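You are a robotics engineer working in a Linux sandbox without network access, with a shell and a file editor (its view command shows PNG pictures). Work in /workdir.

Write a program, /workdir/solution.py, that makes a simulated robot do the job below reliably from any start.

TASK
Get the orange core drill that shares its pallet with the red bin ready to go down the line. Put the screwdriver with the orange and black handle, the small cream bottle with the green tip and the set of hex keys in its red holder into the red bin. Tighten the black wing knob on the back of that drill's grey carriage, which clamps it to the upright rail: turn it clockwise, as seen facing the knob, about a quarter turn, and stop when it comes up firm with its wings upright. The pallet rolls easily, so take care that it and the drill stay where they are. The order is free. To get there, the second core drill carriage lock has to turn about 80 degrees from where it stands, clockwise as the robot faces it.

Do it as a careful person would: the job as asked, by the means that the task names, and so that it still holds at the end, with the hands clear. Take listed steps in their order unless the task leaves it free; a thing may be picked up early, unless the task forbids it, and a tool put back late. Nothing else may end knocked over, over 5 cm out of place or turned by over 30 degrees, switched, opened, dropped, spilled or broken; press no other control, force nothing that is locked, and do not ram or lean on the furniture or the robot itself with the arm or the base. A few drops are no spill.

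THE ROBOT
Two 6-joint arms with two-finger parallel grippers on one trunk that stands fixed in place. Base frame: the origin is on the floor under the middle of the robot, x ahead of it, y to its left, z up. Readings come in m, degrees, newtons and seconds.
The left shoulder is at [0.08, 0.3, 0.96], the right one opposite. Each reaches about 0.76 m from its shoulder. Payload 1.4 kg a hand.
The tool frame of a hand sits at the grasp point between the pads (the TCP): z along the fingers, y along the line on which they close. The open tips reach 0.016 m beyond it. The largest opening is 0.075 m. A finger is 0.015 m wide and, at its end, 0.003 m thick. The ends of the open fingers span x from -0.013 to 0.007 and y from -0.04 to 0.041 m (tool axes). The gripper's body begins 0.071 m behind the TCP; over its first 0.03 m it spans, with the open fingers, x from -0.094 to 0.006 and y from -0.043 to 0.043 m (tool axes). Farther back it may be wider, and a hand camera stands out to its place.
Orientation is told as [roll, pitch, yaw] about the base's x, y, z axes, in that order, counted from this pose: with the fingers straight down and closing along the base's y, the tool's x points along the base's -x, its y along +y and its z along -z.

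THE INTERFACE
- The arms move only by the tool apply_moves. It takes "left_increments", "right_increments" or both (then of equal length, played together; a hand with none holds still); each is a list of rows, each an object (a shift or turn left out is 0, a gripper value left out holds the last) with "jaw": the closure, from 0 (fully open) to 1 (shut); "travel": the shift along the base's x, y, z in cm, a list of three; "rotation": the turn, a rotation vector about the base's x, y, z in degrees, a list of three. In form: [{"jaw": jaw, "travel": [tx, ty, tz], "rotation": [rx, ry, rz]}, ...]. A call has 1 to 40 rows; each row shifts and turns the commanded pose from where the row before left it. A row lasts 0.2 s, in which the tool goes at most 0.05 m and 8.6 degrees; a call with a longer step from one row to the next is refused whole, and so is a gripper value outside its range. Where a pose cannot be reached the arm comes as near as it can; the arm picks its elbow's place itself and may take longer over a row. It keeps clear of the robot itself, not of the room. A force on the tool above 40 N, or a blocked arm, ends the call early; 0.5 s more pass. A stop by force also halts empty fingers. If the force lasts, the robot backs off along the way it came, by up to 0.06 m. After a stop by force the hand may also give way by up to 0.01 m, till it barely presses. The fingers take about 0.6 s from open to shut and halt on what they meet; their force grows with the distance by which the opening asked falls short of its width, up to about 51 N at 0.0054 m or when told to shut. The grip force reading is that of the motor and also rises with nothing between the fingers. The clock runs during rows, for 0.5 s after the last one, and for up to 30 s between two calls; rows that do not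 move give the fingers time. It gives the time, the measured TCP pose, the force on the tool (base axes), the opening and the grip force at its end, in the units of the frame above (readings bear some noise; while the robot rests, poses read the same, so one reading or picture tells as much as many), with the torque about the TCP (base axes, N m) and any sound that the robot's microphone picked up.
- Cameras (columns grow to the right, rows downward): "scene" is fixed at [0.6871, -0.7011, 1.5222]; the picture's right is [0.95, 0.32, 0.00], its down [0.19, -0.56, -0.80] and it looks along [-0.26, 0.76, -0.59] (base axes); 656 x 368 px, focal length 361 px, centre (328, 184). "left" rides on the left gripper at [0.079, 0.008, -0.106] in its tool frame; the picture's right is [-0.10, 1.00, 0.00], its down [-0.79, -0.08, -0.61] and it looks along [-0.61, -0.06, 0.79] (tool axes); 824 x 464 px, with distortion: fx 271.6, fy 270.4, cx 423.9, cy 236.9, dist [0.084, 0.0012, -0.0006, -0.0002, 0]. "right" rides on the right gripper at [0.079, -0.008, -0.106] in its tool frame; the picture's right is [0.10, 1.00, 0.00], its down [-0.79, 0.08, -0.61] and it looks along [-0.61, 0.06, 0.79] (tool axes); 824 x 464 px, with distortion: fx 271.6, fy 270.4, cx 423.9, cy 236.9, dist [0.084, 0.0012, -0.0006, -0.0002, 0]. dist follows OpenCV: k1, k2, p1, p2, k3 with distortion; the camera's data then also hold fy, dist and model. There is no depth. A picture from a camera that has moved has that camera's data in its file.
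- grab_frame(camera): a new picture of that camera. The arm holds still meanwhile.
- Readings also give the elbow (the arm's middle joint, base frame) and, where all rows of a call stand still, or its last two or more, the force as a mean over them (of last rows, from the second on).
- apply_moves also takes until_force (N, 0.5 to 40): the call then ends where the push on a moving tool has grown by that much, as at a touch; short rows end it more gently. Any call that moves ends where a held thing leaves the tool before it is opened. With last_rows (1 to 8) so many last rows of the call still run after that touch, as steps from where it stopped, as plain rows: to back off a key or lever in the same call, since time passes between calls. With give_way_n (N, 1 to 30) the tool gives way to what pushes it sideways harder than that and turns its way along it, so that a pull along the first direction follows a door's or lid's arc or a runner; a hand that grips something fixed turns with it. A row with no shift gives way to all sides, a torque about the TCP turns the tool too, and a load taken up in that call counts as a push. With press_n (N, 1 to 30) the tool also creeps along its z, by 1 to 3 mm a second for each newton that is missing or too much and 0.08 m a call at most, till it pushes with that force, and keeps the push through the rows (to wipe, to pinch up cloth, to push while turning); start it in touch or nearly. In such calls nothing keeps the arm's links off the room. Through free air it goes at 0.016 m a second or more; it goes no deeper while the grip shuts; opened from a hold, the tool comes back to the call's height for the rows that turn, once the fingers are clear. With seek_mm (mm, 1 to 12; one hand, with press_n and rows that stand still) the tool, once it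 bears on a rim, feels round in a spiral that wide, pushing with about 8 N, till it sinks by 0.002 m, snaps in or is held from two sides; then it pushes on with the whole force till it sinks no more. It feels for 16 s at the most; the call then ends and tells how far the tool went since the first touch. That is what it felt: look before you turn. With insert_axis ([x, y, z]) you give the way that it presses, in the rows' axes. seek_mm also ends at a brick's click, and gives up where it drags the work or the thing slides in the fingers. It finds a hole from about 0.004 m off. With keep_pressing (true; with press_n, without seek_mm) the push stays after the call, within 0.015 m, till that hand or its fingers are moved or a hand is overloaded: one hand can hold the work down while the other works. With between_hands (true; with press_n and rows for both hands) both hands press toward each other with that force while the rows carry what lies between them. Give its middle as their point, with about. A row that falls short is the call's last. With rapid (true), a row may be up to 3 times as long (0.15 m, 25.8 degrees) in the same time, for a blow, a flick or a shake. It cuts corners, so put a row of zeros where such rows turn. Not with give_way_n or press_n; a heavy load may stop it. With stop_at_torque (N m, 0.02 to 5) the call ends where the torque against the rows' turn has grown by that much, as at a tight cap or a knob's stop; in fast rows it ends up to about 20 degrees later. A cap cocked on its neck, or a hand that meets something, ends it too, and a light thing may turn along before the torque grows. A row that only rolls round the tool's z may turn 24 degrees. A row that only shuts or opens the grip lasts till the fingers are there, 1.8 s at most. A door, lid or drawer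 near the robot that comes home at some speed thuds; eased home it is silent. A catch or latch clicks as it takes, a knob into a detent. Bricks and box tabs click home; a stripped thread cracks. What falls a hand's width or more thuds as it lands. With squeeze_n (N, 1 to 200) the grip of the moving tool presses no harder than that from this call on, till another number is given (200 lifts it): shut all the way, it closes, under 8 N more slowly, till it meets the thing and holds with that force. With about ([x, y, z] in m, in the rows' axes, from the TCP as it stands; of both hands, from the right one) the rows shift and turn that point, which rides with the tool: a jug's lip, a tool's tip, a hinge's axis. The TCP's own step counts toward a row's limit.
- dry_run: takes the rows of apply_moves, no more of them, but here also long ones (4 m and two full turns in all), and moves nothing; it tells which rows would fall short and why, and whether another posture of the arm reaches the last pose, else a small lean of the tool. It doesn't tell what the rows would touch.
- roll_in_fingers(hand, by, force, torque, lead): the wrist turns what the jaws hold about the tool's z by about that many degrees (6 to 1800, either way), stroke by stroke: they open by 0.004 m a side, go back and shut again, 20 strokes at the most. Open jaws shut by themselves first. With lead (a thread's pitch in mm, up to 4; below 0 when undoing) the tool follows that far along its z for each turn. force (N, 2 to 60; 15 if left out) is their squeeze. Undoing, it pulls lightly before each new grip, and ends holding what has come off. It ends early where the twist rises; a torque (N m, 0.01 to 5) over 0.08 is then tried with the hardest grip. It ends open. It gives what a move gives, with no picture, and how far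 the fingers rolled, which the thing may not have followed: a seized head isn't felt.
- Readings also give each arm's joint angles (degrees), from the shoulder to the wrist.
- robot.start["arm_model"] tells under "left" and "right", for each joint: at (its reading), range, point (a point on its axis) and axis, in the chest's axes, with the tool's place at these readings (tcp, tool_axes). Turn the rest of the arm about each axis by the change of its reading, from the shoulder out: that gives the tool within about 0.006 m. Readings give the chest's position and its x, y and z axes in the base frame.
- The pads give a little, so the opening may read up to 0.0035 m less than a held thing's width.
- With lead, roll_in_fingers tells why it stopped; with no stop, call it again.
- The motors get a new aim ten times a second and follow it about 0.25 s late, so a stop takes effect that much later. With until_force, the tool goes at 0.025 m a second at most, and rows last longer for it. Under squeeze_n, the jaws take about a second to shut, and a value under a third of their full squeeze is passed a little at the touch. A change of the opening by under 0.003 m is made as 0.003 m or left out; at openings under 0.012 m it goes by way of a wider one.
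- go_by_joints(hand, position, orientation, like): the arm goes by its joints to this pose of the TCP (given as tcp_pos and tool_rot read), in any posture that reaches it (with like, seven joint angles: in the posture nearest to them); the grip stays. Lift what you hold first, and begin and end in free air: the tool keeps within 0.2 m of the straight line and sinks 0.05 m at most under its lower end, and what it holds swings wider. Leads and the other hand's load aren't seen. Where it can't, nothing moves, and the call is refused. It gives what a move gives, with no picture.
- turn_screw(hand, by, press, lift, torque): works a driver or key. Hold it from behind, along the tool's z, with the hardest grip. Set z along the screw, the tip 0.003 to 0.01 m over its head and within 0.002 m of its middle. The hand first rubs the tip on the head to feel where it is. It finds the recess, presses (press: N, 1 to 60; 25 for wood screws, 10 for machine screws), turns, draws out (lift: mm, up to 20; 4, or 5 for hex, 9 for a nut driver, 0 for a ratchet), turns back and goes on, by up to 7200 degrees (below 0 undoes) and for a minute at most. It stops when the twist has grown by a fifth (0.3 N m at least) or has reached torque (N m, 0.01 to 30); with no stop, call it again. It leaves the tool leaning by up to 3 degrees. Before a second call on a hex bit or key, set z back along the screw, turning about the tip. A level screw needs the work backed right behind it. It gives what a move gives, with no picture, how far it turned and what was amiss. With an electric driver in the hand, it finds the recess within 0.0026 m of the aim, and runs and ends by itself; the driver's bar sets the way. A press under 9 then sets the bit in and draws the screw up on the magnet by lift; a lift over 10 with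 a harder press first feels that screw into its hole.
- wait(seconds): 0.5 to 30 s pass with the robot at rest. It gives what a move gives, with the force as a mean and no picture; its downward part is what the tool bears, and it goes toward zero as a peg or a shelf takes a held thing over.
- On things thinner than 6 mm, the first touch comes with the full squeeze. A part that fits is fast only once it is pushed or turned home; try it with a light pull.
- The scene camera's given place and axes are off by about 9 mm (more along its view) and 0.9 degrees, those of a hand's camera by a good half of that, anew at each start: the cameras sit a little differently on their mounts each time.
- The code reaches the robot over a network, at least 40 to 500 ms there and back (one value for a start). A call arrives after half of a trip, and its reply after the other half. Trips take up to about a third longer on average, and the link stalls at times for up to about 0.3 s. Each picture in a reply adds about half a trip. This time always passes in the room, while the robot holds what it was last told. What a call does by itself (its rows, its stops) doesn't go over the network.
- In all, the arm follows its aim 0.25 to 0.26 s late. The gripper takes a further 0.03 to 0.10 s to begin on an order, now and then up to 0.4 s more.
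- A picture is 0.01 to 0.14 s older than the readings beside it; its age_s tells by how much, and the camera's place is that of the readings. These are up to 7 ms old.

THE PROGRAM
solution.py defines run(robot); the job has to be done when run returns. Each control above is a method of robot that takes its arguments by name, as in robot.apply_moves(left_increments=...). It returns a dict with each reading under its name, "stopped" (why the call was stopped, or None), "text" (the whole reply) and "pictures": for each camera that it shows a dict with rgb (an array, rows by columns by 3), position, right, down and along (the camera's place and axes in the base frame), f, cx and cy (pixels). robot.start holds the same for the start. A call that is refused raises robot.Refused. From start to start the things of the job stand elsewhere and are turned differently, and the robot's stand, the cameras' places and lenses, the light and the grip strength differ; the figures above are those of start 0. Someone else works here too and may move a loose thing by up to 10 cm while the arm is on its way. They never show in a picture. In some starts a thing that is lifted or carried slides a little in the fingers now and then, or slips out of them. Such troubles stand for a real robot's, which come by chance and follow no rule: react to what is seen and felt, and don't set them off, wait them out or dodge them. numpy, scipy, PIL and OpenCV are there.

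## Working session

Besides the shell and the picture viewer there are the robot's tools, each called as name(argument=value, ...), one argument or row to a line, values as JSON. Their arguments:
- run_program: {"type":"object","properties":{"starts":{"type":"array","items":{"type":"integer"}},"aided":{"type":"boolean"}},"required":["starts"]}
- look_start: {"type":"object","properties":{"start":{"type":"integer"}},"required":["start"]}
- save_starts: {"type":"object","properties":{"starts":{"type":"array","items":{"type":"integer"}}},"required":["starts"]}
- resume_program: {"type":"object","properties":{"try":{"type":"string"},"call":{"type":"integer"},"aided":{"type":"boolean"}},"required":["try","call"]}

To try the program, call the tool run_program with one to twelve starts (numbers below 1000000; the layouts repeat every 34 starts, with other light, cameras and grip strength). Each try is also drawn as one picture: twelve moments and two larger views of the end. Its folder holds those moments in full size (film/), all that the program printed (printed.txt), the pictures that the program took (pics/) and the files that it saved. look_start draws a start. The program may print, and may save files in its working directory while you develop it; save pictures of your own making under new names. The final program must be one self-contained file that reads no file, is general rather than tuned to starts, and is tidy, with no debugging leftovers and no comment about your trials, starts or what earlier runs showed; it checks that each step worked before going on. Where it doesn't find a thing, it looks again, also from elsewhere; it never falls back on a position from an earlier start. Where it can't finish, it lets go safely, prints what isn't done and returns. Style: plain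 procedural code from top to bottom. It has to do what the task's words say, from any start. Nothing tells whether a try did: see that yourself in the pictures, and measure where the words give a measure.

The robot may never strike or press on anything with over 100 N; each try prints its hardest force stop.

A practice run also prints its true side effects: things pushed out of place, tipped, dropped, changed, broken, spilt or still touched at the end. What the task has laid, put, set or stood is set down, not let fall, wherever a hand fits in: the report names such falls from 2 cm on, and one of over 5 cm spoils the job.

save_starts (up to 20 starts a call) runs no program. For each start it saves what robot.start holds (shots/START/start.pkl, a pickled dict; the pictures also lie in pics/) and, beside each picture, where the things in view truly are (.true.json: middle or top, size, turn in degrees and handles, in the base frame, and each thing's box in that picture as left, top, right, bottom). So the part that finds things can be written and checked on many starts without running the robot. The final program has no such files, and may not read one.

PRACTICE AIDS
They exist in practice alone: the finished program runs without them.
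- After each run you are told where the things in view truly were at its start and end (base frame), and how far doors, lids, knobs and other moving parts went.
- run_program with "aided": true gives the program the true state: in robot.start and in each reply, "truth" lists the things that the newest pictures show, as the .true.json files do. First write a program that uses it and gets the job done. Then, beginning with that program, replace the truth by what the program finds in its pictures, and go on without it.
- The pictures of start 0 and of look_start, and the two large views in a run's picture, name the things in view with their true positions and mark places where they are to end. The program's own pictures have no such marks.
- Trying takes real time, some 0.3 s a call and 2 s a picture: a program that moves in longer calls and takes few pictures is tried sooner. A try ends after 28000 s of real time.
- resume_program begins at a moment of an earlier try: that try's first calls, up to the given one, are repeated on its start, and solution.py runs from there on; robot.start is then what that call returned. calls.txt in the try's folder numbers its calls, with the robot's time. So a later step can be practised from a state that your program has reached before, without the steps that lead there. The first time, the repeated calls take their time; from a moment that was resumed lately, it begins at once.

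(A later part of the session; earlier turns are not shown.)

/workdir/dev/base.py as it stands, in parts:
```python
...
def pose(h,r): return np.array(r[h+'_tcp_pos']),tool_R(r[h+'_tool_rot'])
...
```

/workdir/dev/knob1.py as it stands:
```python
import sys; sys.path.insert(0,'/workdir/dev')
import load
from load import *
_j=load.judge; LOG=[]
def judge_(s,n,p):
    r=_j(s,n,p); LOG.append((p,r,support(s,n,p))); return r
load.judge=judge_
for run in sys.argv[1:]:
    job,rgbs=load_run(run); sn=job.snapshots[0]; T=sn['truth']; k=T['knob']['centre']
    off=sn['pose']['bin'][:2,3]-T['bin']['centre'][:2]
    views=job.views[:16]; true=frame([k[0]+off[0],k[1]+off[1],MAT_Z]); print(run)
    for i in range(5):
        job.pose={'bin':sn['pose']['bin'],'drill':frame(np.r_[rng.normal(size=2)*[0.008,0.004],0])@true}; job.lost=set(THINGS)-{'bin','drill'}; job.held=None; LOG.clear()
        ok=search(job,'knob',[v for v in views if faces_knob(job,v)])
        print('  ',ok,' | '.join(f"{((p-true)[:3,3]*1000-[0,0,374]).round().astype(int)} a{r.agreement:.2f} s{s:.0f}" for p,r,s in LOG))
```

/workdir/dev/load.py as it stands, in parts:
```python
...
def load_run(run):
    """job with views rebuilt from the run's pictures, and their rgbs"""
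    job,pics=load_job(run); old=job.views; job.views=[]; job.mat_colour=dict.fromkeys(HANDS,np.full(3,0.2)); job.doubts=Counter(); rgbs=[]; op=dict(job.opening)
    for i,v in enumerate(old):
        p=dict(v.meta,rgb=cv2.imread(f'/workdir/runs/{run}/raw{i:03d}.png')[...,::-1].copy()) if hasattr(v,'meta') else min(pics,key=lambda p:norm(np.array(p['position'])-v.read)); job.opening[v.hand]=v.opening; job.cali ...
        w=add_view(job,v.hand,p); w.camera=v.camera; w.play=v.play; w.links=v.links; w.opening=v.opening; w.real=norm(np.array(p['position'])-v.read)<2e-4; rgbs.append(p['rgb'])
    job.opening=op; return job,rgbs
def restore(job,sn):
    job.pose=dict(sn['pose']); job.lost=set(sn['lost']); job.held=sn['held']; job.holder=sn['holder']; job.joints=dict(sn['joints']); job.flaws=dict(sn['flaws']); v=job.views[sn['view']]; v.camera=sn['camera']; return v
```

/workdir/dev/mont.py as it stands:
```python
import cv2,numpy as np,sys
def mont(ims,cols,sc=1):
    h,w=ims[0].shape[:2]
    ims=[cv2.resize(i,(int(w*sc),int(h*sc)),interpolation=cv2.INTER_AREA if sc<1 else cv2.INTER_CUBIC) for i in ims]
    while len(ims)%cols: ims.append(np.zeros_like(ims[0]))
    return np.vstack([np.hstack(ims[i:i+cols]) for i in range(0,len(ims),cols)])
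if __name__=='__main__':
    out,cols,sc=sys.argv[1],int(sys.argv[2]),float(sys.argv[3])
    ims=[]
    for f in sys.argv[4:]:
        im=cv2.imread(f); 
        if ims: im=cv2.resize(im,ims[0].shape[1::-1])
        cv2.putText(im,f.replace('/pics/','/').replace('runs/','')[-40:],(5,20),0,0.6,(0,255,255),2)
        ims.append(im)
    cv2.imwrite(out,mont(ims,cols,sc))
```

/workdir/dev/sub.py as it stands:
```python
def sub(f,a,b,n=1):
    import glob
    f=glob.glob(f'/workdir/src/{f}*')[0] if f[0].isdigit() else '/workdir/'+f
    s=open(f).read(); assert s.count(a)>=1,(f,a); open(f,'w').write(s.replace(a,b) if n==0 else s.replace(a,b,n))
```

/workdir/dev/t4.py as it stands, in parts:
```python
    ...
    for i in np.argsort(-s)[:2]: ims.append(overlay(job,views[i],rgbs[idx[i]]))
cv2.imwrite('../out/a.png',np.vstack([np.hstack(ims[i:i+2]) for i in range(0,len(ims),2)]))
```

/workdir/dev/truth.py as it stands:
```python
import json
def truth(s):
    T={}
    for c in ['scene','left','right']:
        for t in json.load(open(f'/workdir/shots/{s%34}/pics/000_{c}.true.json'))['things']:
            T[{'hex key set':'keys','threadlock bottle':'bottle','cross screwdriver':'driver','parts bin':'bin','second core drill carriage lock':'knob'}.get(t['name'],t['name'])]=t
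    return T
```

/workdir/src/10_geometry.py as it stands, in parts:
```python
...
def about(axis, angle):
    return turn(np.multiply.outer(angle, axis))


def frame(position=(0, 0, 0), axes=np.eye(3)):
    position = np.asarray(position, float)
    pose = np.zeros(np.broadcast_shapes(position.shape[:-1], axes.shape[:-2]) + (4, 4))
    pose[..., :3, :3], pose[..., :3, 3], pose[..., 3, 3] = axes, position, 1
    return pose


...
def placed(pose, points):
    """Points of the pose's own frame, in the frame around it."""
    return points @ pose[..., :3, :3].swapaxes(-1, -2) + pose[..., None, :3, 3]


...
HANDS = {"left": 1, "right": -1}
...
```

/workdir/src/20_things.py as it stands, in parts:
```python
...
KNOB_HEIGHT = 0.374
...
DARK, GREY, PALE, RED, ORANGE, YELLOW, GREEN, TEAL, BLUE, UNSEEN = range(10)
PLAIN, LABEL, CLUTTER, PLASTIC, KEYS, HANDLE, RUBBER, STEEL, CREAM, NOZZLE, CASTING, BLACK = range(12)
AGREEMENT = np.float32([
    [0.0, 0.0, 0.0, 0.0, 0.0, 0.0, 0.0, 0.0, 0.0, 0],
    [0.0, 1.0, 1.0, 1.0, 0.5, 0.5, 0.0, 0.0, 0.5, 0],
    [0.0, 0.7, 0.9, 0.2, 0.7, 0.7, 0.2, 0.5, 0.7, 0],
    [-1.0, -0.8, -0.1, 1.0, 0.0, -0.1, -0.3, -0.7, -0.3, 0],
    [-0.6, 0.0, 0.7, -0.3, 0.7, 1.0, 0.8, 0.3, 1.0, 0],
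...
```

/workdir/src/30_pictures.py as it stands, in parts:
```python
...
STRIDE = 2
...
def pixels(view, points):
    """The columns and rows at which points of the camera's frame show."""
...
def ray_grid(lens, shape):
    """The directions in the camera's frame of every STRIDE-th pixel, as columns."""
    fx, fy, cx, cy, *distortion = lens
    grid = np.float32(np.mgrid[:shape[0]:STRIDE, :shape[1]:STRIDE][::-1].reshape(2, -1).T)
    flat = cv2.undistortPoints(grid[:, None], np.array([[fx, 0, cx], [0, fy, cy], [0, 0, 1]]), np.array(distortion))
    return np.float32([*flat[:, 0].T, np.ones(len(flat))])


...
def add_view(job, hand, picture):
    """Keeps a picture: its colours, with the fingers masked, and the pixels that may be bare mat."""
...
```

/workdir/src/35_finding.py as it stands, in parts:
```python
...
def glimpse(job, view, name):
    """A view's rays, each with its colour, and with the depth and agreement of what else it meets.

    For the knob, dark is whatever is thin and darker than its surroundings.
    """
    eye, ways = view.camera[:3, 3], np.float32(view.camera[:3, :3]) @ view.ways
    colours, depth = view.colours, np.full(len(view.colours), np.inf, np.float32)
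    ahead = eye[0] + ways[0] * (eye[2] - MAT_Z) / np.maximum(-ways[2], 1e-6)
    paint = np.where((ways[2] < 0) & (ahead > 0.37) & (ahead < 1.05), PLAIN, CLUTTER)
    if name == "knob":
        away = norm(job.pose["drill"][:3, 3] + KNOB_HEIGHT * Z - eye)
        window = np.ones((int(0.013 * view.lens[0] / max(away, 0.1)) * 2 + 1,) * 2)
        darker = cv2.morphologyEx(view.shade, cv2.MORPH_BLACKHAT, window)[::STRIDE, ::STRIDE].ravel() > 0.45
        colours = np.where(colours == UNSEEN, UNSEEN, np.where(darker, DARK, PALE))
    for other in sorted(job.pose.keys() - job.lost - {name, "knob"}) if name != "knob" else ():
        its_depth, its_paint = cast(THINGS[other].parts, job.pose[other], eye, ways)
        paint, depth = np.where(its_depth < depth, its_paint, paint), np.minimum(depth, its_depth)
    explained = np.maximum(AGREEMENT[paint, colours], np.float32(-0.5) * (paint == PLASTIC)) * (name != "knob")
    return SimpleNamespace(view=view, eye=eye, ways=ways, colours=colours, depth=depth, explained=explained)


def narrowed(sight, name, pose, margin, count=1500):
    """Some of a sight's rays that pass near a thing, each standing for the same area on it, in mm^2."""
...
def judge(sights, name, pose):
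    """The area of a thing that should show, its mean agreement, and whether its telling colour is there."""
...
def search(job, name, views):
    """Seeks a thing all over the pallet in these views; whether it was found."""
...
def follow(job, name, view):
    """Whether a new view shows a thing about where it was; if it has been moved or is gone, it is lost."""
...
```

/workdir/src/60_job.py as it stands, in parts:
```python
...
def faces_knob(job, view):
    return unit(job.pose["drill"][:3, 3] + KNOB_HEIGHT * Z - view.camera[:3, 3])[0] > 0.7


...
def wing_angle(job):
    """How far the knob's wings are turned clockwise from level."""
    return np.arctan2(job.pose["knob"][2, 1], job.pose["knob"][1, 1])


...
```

View /workdir/out/a.png

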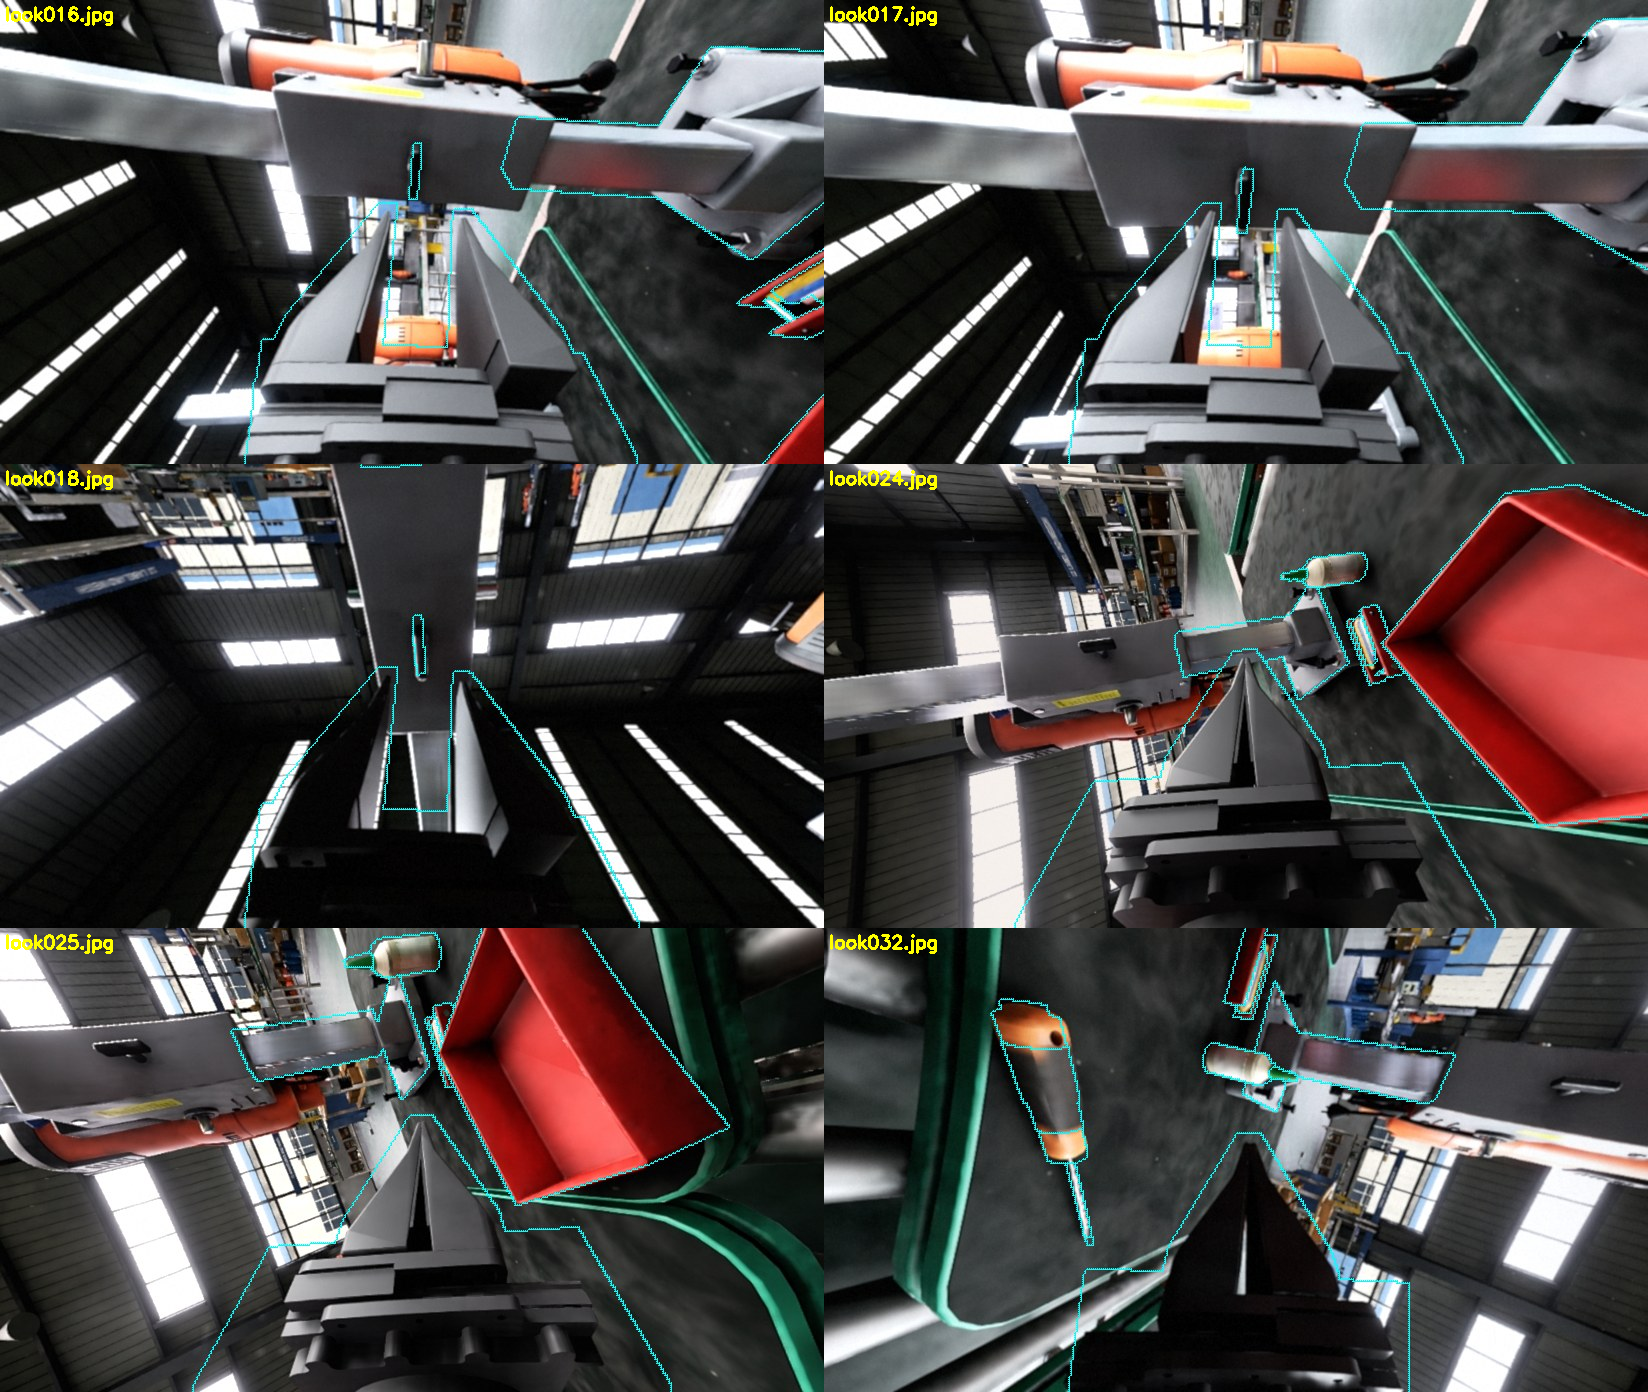

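```bash
cd /workdir/dev && export OMP_NUM_THREADS=1 && cat > kn.py <<'P'
from load import *
run=sys.argv[1]; job,rgbs=load_run(run); idx=[int(a) for a in sys.argv[2].split(',')]
sn=[s for s in job.snapshots if s['name']=='knob'][-1]; restore(job,sn); K=job.pose['knob']; rows=[]
for i in idx:
    v=job.views[i]; p=placed(inv(v.camera),K[None,:3,3]); c,r=pixels(v,p); h=int(0.036*v.lens[0]/norm(p)); c,r=int(c[0]),int(r[0])
    s=glimpse(job,v,'knob'); cl=cv2.resize(np.uint8([[255,255,255],[128,128,128],[0,0,0]]+[[0,0,255]]*7)[s.colours].reshape(232,412,3),(824,464),interpolation=0)
    g=np.uint8(255*(rgbs[i][...,::-1]/255)**0.6)
    rows.append(np.vstack([cv2.resize(np.pad(im,((100,100),(100,100),(0,0)))[r+100-h:r+100+h,c+100-h:c+100+h],(160,160),interpolation=cv2.INTER_CUBIC) for im in (g,cl)]))
    cv2.putText(rows[-1],str(i),(3,14),0,.5,(0,255,255))
while len(rows)%10: rows.append(0*rows[0])
cv2.imwrite('../out/a.png',np.vstack([np.hstack(rows[i:i+10]) for i in range(0,len(rows),10)]))
P
python kn.py 017_start43 3,4,6,7,8,10,11,13,14,15,16,17,18,19,20,21,22,23,24,25,26,27,28,29,30,31,32
```

```text
Traceback (most recent call last):
  File "/workdir/dev/kn.py", line 8, in <module>
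    rows.append(np.vstack([cv2.resize(np.pad(im,((100,100),(100,100),(0,0)))[r+100-h:r+100+h,c+100-h:c+100+h],(160,160),interpolation=cv2.INTER_CUBIC) for im in (g,cl)]))
                           ~~~~~~~~~~^^^^^^^^^^^^^^^^^^^^^^^^^^^^^^^^^^^^^^^^^^^^^^^^^^^^^^^^^^^^^^^^^^^^^^^^^^^^^^^^^^^^^^^^^^^^^^^^^^^^^^^^^^^^^^^^^
cv2.error: OpenCV(4.12.0) /io/opencv/modules/imgproc/src/resize.cpp:4208: error: (-215:Assertion failed) !ssize.empty() in function 'resize'
```

View /workdir/out/a.png

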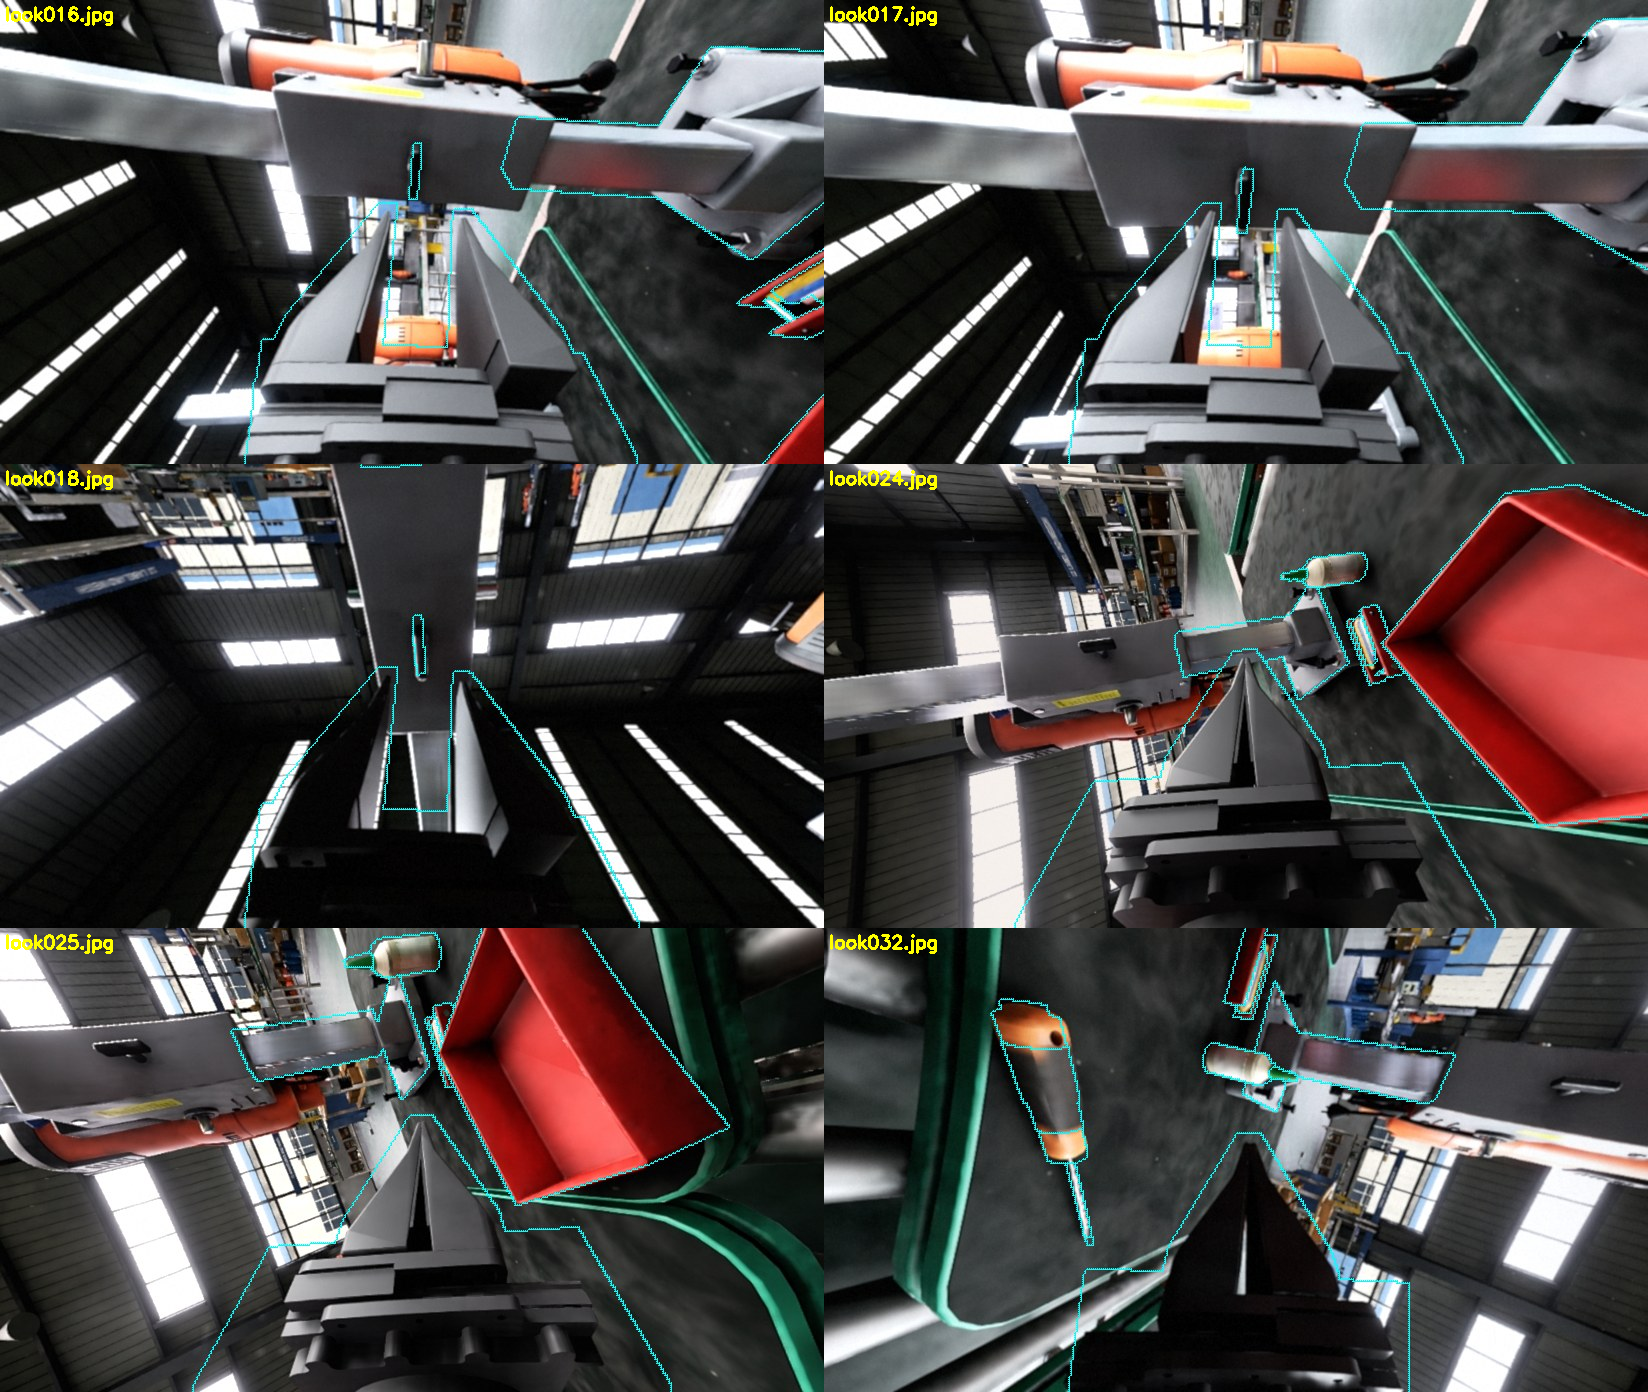

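```bash
cd /workdir/dev && export OMP_NUM_THREADS=1 && sed -i 's/    s=glimpse(job,v,.knob.)/    if not (0<c<824 and 0<r<464 and p[0,2]>0): continue\n&/' kn.py && python kn.py 017_start43 3,4,6,7,8,10,11,13,14,15,16,17,18,19,20,21,22,23,24,25,26,27,28,29,30,31,32 && echo ok
```

```text
ok
```

View /workdir/out/a.png

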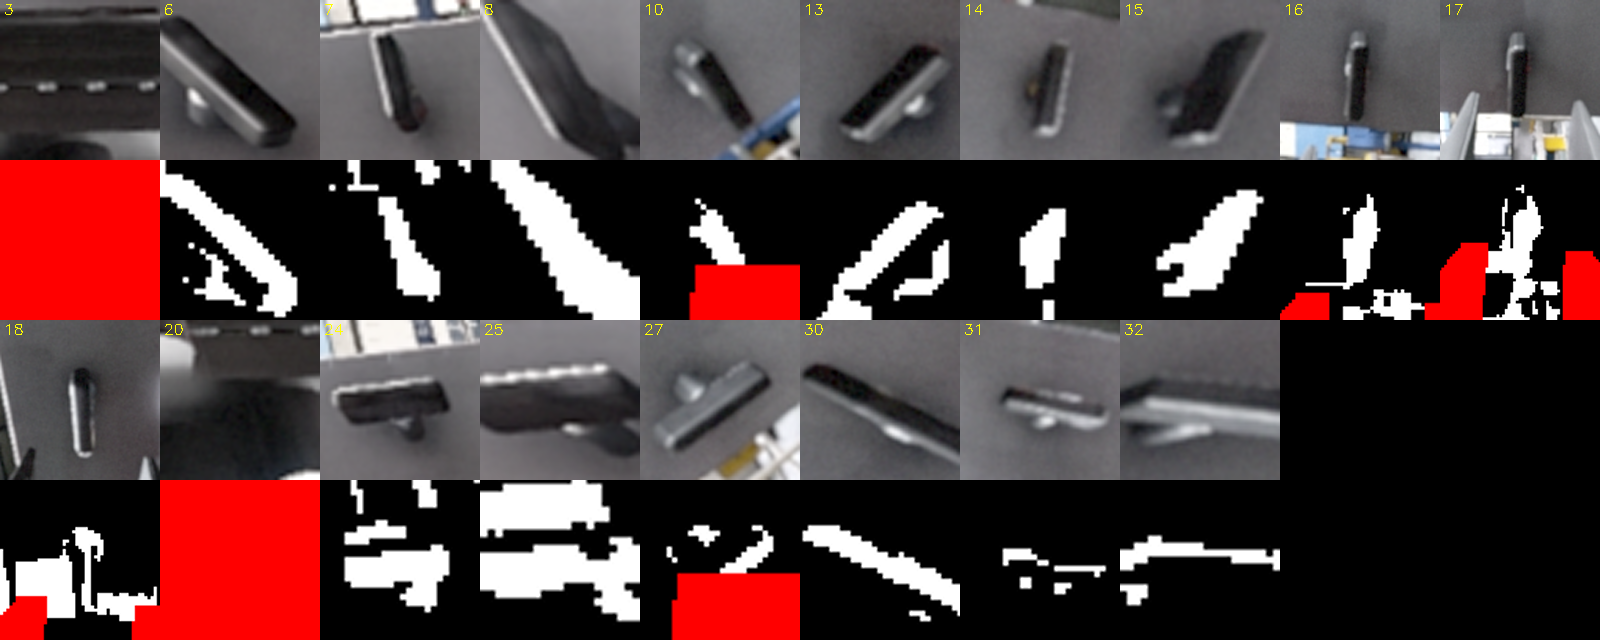

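```bash
cd /workdir/dev && export OMP_NUM_THREADS=1 && cat > kcache.py <<'P'
from load import *
import gzip
out={}
for d in sorted(glob.glob('/workdir/runs/01[4567]_*'))[int(sys.argv[1])::2]:
    run=d.split('/')[-1]
    try: job=pickle.load(gzip.open(d+'/job.pkl.gz'))
    except Exception as e: continue
    sns=[s for s in job.snapshots if s['name']=='knob']
    if not sns or not os.path.exists(d+'/raw000.png'): continue
    last=33 if run=='017_start43' else max(s['view'] for s in sns[:3])+1
    old=job.views[:last]; job.views=[]; job.mat_colour=dict.fromkeys(HANDS,np.full(3,0.2))
    for i,v in enumerate(old):
        job.opening[v.hand]=v.opening; job.calibrated=v.calibrated
        w=add_view(job,v.hand,dict(v.meta,rgb=cv2.imread(f'{d}/raw{i:03d}.png')[...,::-1].copy())); w.camera=v.camera; w.bare=w.ways=None; w.shade=np.float16(w.shade)
    job.snapshots=[job.snapshots[0]]+sns[:3]; job.drives=None; out[run]=job
pickle.dump(out,open(f'/workdir/out/k{sys.argv[1]}.pkl','wb')); print(len(out))
P
python kcache.py 0 & python kcache.py 1; wait; ls -la ../out/k?.pkl
```

```text
22
23
-rw-r--r-- 1 agent agent 388614124 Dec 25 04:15 ../out/k0.pkl
-rw-r--r-- 1 agent agent 360191896 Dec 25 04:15 ../out/k1.pkl
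```

```bash
cd /workdir/dev && export OMP_NUM_THREADS=1 && cat > ktest.py <<'P'
from load import *
J=pickle.load(open(f'/workdir/out/k{sys.argv[1]}.pkl','rb'))
old=glimpse
def mk(th,win,bright):
    def g(job,view,name):
        s=old(job,view,name)
        key=(th,win,bright)
        if getattr(view,'key',None)!=key:
            p=placed(inv(view.camera),(job.pose['drill'][:3,3]+KNOB_HEIGHT*Z)[None])[0]
            w=int(np.clip(win*view.lens[0]/max(p[2],0.1),3,120))*2+1
            sh=np.uint8(np.clip(75*view.shade+245,0,255)); d=(np.float32(sh)-cv2.medianBlur(sh,w))[::2,::2].ravel()/75
            view.key=key; view.kc=np.where(view.colours==UNSEEN,UNSEEN,np.where((d<-th)|(d>bright),DARK,PALE))
        s.colours=view.kc; return s
    return g
V={'old':old}
for a in sys.argv[2:]: V[a]=mk(*map(float,a.split(',')))
R={}
for run,job in J.items():
    for v in job.views: v.shade=np.float32(v.shade); v.ways=ray_grid(v.lens,v.shape)
    for key,g in V.items():
        glimpse=g; sn=job.snapshots[1]; T=sn['truth']; k=np.array(T['knob']['centre']); off=np.r_[sn['pose']['bin'][:2,3]-T['bin']['centre'][:2],0]; res=[]
        sets=[(job.views[:16],0)]+[(job.views[19:33],90)]*(run=='017_start43')
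        for views,ang in sets:
            restore(job,sn); job.pose['drill']=job.pose['drill'].copy(); job.lost={'knob'}
            if ang: job.pose['knob']=job.pose['knob']@frame(axes=about(X,np.pi/2))
            else: del job.pose['knob']
            views=[v for v in views if faces_knob(job,v)]; ok=search(job,'knob',views)
            if not ok: print(run,key,'NOT FOUND',ang); continue
            j=judge([narrowed(glimpse(job,v,'knob'),'knob',job.pose['knob'],0.009,300) for v in views],'knob',job.pose['knob'])
            R.setdefault((key,'search'),[]).append([j.agreement,*((job.pose['knob'][:3,3]-k-off)*1000),np.degrees(wing_angle(job))-ang])
        for i,sn in enumerate(job.snapshots[1:]):
            v=restore(job,sn); job.doubts=Counter(); p0=job.pose['knob']; ok=follow(job,'knob',v)
            j=judge([narrowed(glimpse(job,v,'knob'),'knob',p0,0.025,2500)],'knob',job.pose['knob'])
            if not ok: print(run,key,'follow',i,'failed',round(j.agreement,2))
            R.setdefault((key,f'follow{i}'),[]).append([j.agreement,*((job.pose['knob'][:3,3]-k-off)*1000),np.degrees(wing_angle(job))-sn['truth']['knob']['now']+90])
pickle.dump(R,open(f'/workdir/out/kr{sys.argv[1]}.pkl','wb'))
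P
cat > kshow.py <<'P'
import pickle,numpy as np
np.set_printoptions(precision=1,suppress=True,linewidth=170)
A,B=(pickle.load(open(f'/workdir/out/kr{i}.pkl','rb')) for i in (0,1))
for k in sorted(A,key=lambda k:k[1]):
    r=np.array(A[k]+B[k]); print(f'{k[1]:8s}{k[0]:16s}',len(r),'agr',np.sort(r[:,0])[:3].round(2).tolist(),f'{np.median(r[:,0]):.2f}','mean',r[:,1:].mean(0),'sd',r[:,1:].std(0),'max ang',np.abs(r[:,4]).max().round(1))
P
for i in 0 1; do timeout 570 python ktest.py $i 0.2,0.025,0.2 0.3,0.025,0.2 0.3,0.025,0.1 & done; wait; python kshow.py
```

```text
017_start43 old NOT FOUND 90
017_start43 0.2,0.025,0.2 NOT FOUND 90
017_start43 0.3,0.025,0.2 NOT FOUND 90
017_start43 0.3,0.025,0.1 NOT FOUND 90
017_start43 0.3,0.025,0.1 follow 2 failed 0.55
follow0 old              45 agr [0.66, 0.68, 0.68] 0.83 mean [-1.8  0.1 -1.9  1.4] sd [1.7 1.2 1.  1.8] max ang 5.2
follow0 0.2,0.025,0.2    45 agr [0.75, 0.76, 0.79] 0.92 mean [-1.7  0.1 -1.9  1.4] sd [1.7 1.3 1.  1.8] max ang 5.4
follow0 0.3,0.025,0.2    45 agr [0.69, 0.7, 0.7] 0.89 mean [-1.7  0.1 -2.   1.5] sd [1.7 1.2 1.1 1.9] max ang 6.2
follow0 0.3,0.025,0.1    45 agr [0.7, 0.71, 0.71] 0.91 mean [-1.8  0.1 -1.9  1.4] sd [1.7 1.2 1.  1.8] max ang 5.3
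follow1 old              45 agr [0.61, 0.67, 0.69] 0.88 mean [-1.8  0.2 -2.   1.7] sd [1.7 1.2 1.2 2.2] max ang 7.3
follow1 0.2,0.025,0.2    45 agr [0.77, 0.8, 0.84] 0.94 mean [-1.8  0.3 -1.9  1.8] sd [1.7 1.2 1.2 2.2] max ang 7.3
follow1 0.3,0.025,0.2    45 agr [0.69, 0.73, 0.77] 0.91 mean [-1.8  0.2 -2.   1.9] sd [1.7 1.2 1.2 2.3] max ang 7.3
follow1 0.3,0.025,0.1    45 agr [0.74, 0.76, 0.79] 0.92 mean [-1.8  0.2 -1.9  1.8] sd [1.7 1.2 1.2 2.1] max ang 7.4
follow2 old              45 agr [0.3, 0.54, 0.57] 0.82 mean [-2.1  1.1 -1.3  0.3] sd [1.6 1.4 1.2 0.8] max ang 2.3
follow2 0.2,0.025,0.2    45 agr [-0.59, 0.54, 0.68] 0.91 mean [-2.2  0.8 -1.1 -0.7] sd [2.1 2.1 1.5 6.7] max ang 44.5
follow2 0.3,0.025,0.2    45 agr [-0.91, 0.47, 0.57] 0.86 mean [-2.1  0.8 -1.1 -0.3] sd [1.8 2.3 1.6 4.3] max ang 27.8
follow2 0.3,0.025,0.1    45 agr [-0.56, 0.54, 0.55] 0.87 mean [-2.2  0.8 -1.3 -0.6] sd [1.8 2.4 1.3 6.1] max ang 40.9
search  old              45 agr [0.39, 0.4, 0.43] 0.62 mean [-1.4  0.2 -1.3  0.6] sd [1.6 1.2 0.7 1.1] max ang 3.6
search  0.2,0.025,0.2    45 agr [0.66, 0.66, 0.68] 0.86 mean [-1.4  0.1 -1.3  0.3] sd [1.7 1.4 0.7 1.4] max ang 3.3
search  0.3,0.025,0.2    45 agr [0.57, 0.6, 0.64] 0.78 mean [-1.5 -0.  -1.3  0.4] sd [1.8 1.4 0.7 1.2] max ang 3.3
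search  0.3,0.025,0.1    45 agr [0.56, 0.58, 0.61] 0.80 mean [-1.5 -0.1 -1.2  0.4] sd [1.7 1.3 0.7 1.2] max ang 4.0
```

```bash
cd /workdir && export OMP_NUM_THREADS=1 && python - <<'P'
import sys; sys.path.insert(0,'/workdir/dev')
from sub import sub
sub('35','''        away = norm(job.pose["drill"][:3, 3] + KNOB_HEIGHT * Z - eye)
        window = np.ones((int(0.013 * view.lens[0] / max(away, 0.1)) * 2 + 1,) * 2)
        darker = cv2.morphologyEx(view.shade, cv2.MORPH_BLACKHAT, window)[::STRIDE, ::STRIDE].ravel() > 0.45
        colours = np.where(colours == UNSEEN, UNSEEN, np.where(darker, DARK, PALE))
''','''        away = (job.pose["drill"][:3, 3] + KNOB_HEIGHT * Z - eye) @ view.camera[:3, 2]
        levels = np.uint8(75 * view.shade + 245)
        around = cv2.medianBlur(levels, int(0.025 * view.lens[0] / max(away, 0.1)) * 2 + 1)
        stands_out = cv2.absdiff(levels, around)[::STRIDE, ::STRIDE].ravel() > 15
        colours = np.where(colours == UNSEEN, UNSEEN, np.where(stands_out, DARK, PALE))
''')
sub('35','''For the knob, dark is whatever is thin and darker than its surroundings.''','''The knob is glossy, so whatever is thin and stands out from its surroundings counts as dark for it.''')
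P
cd dev; python kn.py 017_start43 6,7,8,10,13,14,15,16,17,18,24,25,27,30,31,32,38,39,41,44 && python - <<'P'
from load import *
job,rgbs=load_run('017_start43'); sn=[s for s in job.snapshots if s['name']=='knob'][-1]
for k in range(2):
    v=restore(job,sn); job.doubts=Counter(); p0=job.pose['knob']; print(follow(job,'knob',v),np.degrees(wing_angle(job)),(job.pose['knob']-p0)[:3,3]*1000, judge([narrowed(glimpse(job,v,'knob'),'knob',p0,0.025,2500)],'knob',job.pose['knob']))
restore(job,sn); job.lost={'knob'}; views=[v for v in job.views[19:33] if faces_knob(job,v)]
ex=examine
def examine(*a):
    r=ex(*a); print((r.pose-p0)[:3,3]*1000,r.support,r.fits,judge([narrowed(s,'knob',r.pose,0.009,300) for s in a[2]],'knob',r.pose)); return r
print(search(job,'knob',views))
P
```

```text
True 92.56157469060243 [-1.09  0.24  1.21] namespace(area=np.float64(224.0812540517578), agreement=np.float64(0.7894737424931031), telling=np.True_)
True 89.9996510819739 [0. 0. 0.] namespace(area=np.float64(231.15751747949218), agreement=np.float64(0.6938775213602597), telling=np.True_)
True
```

View /workdir/out/a.png

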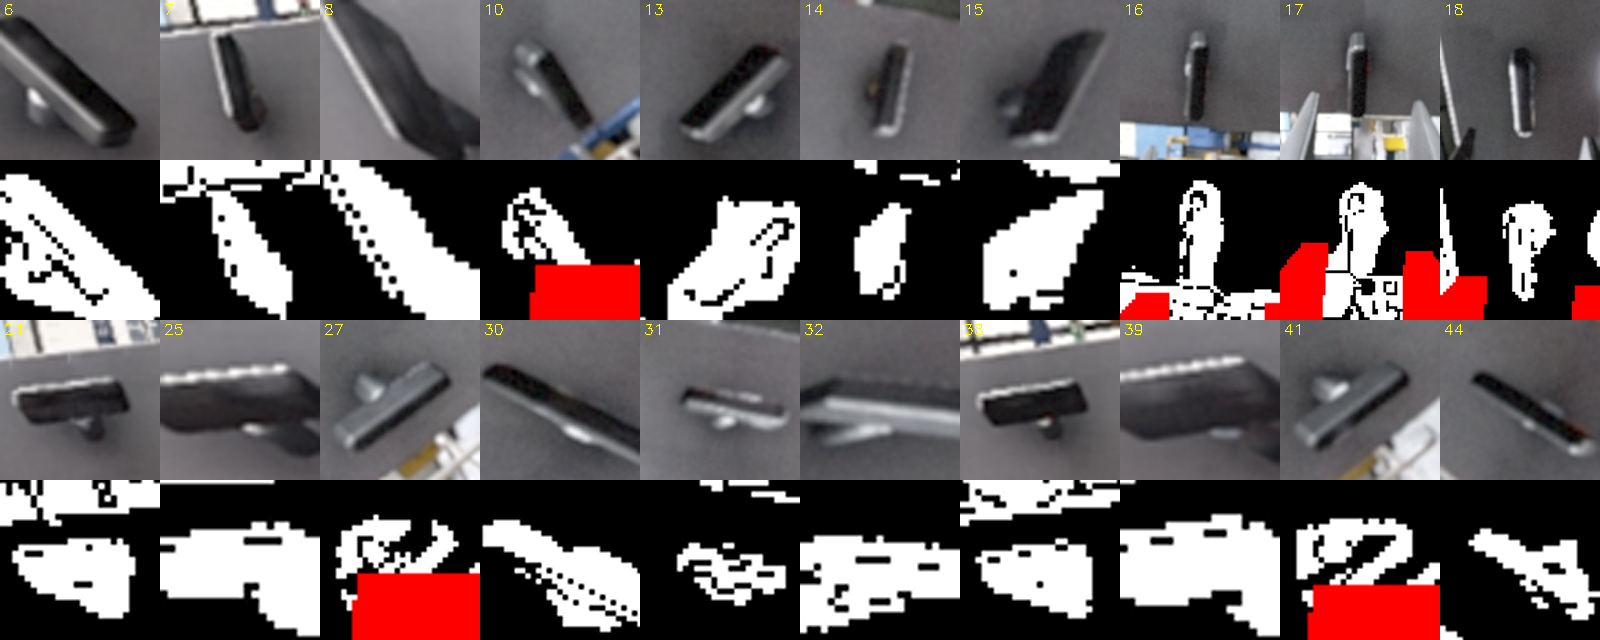

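```bash
cd /workdir/dev && export OMP_NUM_THREADS=1 && python - <<'P'
s=open('ktest.py').read()
a=s.index('def mk'); b=s.index('R={}')
s=s[:a]+'''import load
def mk(strong,weak,bright,mid):
    def g(job,view,name):
        key=(strong,weak,bright,mid); load.AGREEMENT[BLACK,GREY]=mid
        if getattr(view,'key',None)!=key:
            view.s=s=old(job,view,name)
            p=placed(inv(view.camera),(job.pose['drill'][:3,3]+KNOB_HEIGHT*Z)[None])[0]
            if strong==0:
                w=np.ones((int(0.013*view.lens[0]/max(norm(p),0.1))*2+1,)*2); c=np.where(cv2.morphologyEx(view.shade,cv2.MORPH_BLACKHAT,w)[::2,::2].ravel()>0.45,DARK,PALE)
            else:
                w=int(0.025*view.lens[0]/max(p[2],0.1))*2+1
                sh=np.uint8(75*view.shade+245); d=(np.float32(sh)-cv2.medianBlur(sh,w))[::2,::2].ravel()/75
                c=np.where((d<-strong)|(d>bright),DARK,np.where(d<-weak,GREY,PALE))
            view.key=key; s.colours=np.where(view.colours==UNSEEN,UNSEEN,c)
        return view.s
    return g
V={a:mk(*map(float,a.split(','))) for a in sys.argv[2:]}
'''+s[b:].replace("glimpse=g;","glimpse=load.glimpse=g;").replace("v=restore(job,sn); job.doubts","v=restore(job,sn); v.key=None; job.doubts")
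open('ktest.py','w').write(s)
P
for i in 0 1; do timeout 570 python ktest.py $i 0,0,0,0 0.2,0.2,0.2,0 0.5,0.2,0.15,0.2 0.5,0.25,0.15,0 0.35,0.35,0.15,0 & done; wait; python kshow.py
```

```text
017_start43 0,0,0,0 NOT FOUND 90
follow0 0,0,0,0          45 agr [0.68, 0.68, 0.68] 0.82 mean [-1.8  0.2 -1.9  1.5] sd [1.7 1.2 1.  2. ] max ang 6.9
follow0 0.2,0.2,0.2,0    45 agr [0.79, 0.82, 0.83] 0.94 mean [-1.9 -0.1 -2.1  0.3] sd [1.9 1.1 1.2 4.6] max ang 26.8
follow0 0.5,0.2,0.15,0.2 45 agr [0.66, 0.69, 0.7] 0.87 mean [-1.7 -0.  -1.9  0.5] sd [1.7 1.2 1.  1.5] max ang 3.6
follow0 0.5,0.25,0.15,0  45 agr [0.63, 0.68, 0.68] 0.87 mean [-1.8  0.  -1.9  0.5] sd [1.7 1.2 1.  1.3] max ang 4.1
follow0 0.35,0.35,0.15,0 45 agr [0.7, 0.7, 0.74] 0.88 mean [-1.8  0.  -1.9  0.4] sd [1.7 1.2 1.  1.4] max ang 3.5
follow1 0,0,0,0          45 agr [0.62, 0.66, 0.68] 0.88 mean [-1.8  0.2 -1.9  1.8] sd [1.7 1.2 1.2 2.2] max ang 8.3
follow1 0.2,0.2,0.2,0    45 agr [0.83, 0.85, 0.87] 0.95 mean [-2.   0.3 -2.1  2.1] sd [1.7 1.1 1.4 3.4] max ang 9.0
follow1 0.5,0.2,0.15,0.2 45 agr [0.74, 0.75, 0.78] 0.91 mean [-2.   0.4 -2.   1.5] sd [1.8 1.1 1.2 2.4] max ang 7.2
follow1 0.5,0.25,0.15,0  45 agr [0.7, 0.75, 0.77] 0.91 mean [-2.1  0.5 -1.9  1.2] sd [1.7 1.2 1.1 1.9] max ang 6.0
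follow1 0.35,0.35,0.15,0 45 agr [0.73, 0.78, 0.79] 0.92 mean [-2.1  0.5 -1.9  1.5] sd [1.7 1.2 1.2 2.4] max ang 7.1
follow2 0,0,0,0          45 agr [0.54, 0.56, 0.57] 0.82 mean [-2.1  0.8 -1.1 -0.5] sd [1.9 2.3 1.5 5.3] max ang 35.0
follow2 0.2,0.2,0.2,0    45 agr [0.71, 0.72, 0.76] 0.92 mean [-2.2  0.5 -1.2 -0.3] sd [1.7 1.5 1.1 1.6] max ang 4.3
follow2 0.5,0.2,0.15,0.2 45 agr [0.56, 0.64, 0.68] 0.83 mean [-2.2  0.5 -1.2  0.2] sd [1.8 1.5 1.1 1.3] max ang 3.5
follow2 0.5,0.25,0.15,0  45 agr [0.5, 0.63, 0.64] 0.80 mean [-2.2  0.5 -1.2  0.4] sd [1.8 1.5 1.1 1.2] max ang 3.4
follow2 0.35,0.35,0.15,0 45 agr [0.62, 0.65, 0.67] 0.83 mean [-2.2  0.5 -1.1  0.5] sd [1.8 1.5 1.1 1.4] max ang 3.6
search  0,0,0,0          45 agr [0.36, 0.37, 0.39] 0.60 mean [-1.3  0.1 -1.2  0.2] sd [1.7 1.2 0.7 1.5] max ang 4.5
search  0.2,0.2,0.2,0    46 agr [0.67, 0.69, 0.72] 0.87 mean [-1.5 -0.  -1.2  0.4] sd [1.6 1.3 0.7 1.3] max ang 3.2
search  0.5,0.2,0.15,0.2 46 agr [0.57, 0.6, 0.62] 0.76 mean [-1.5  0.1 -1.2 -0. ] sd [1.7 1.3 0.6 1.2] max ang 3.5
search  0.5,0.25,0.15,0  46 agr [0.5, 0.55, 0.56] 0.72 mean [-1.6 -0.  -1.2 -0.1] sd [1.9 1.4 0.6 1.5] max ang 5.2
search  0.35,0.35,0.15,0 46 agr [0.47, 0.54, 0.61] 0.75 mean [-1.5  0.1 -1.1 -0.2] sd [1.8 1.4 0.6 1.1] max ang 2.9
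```

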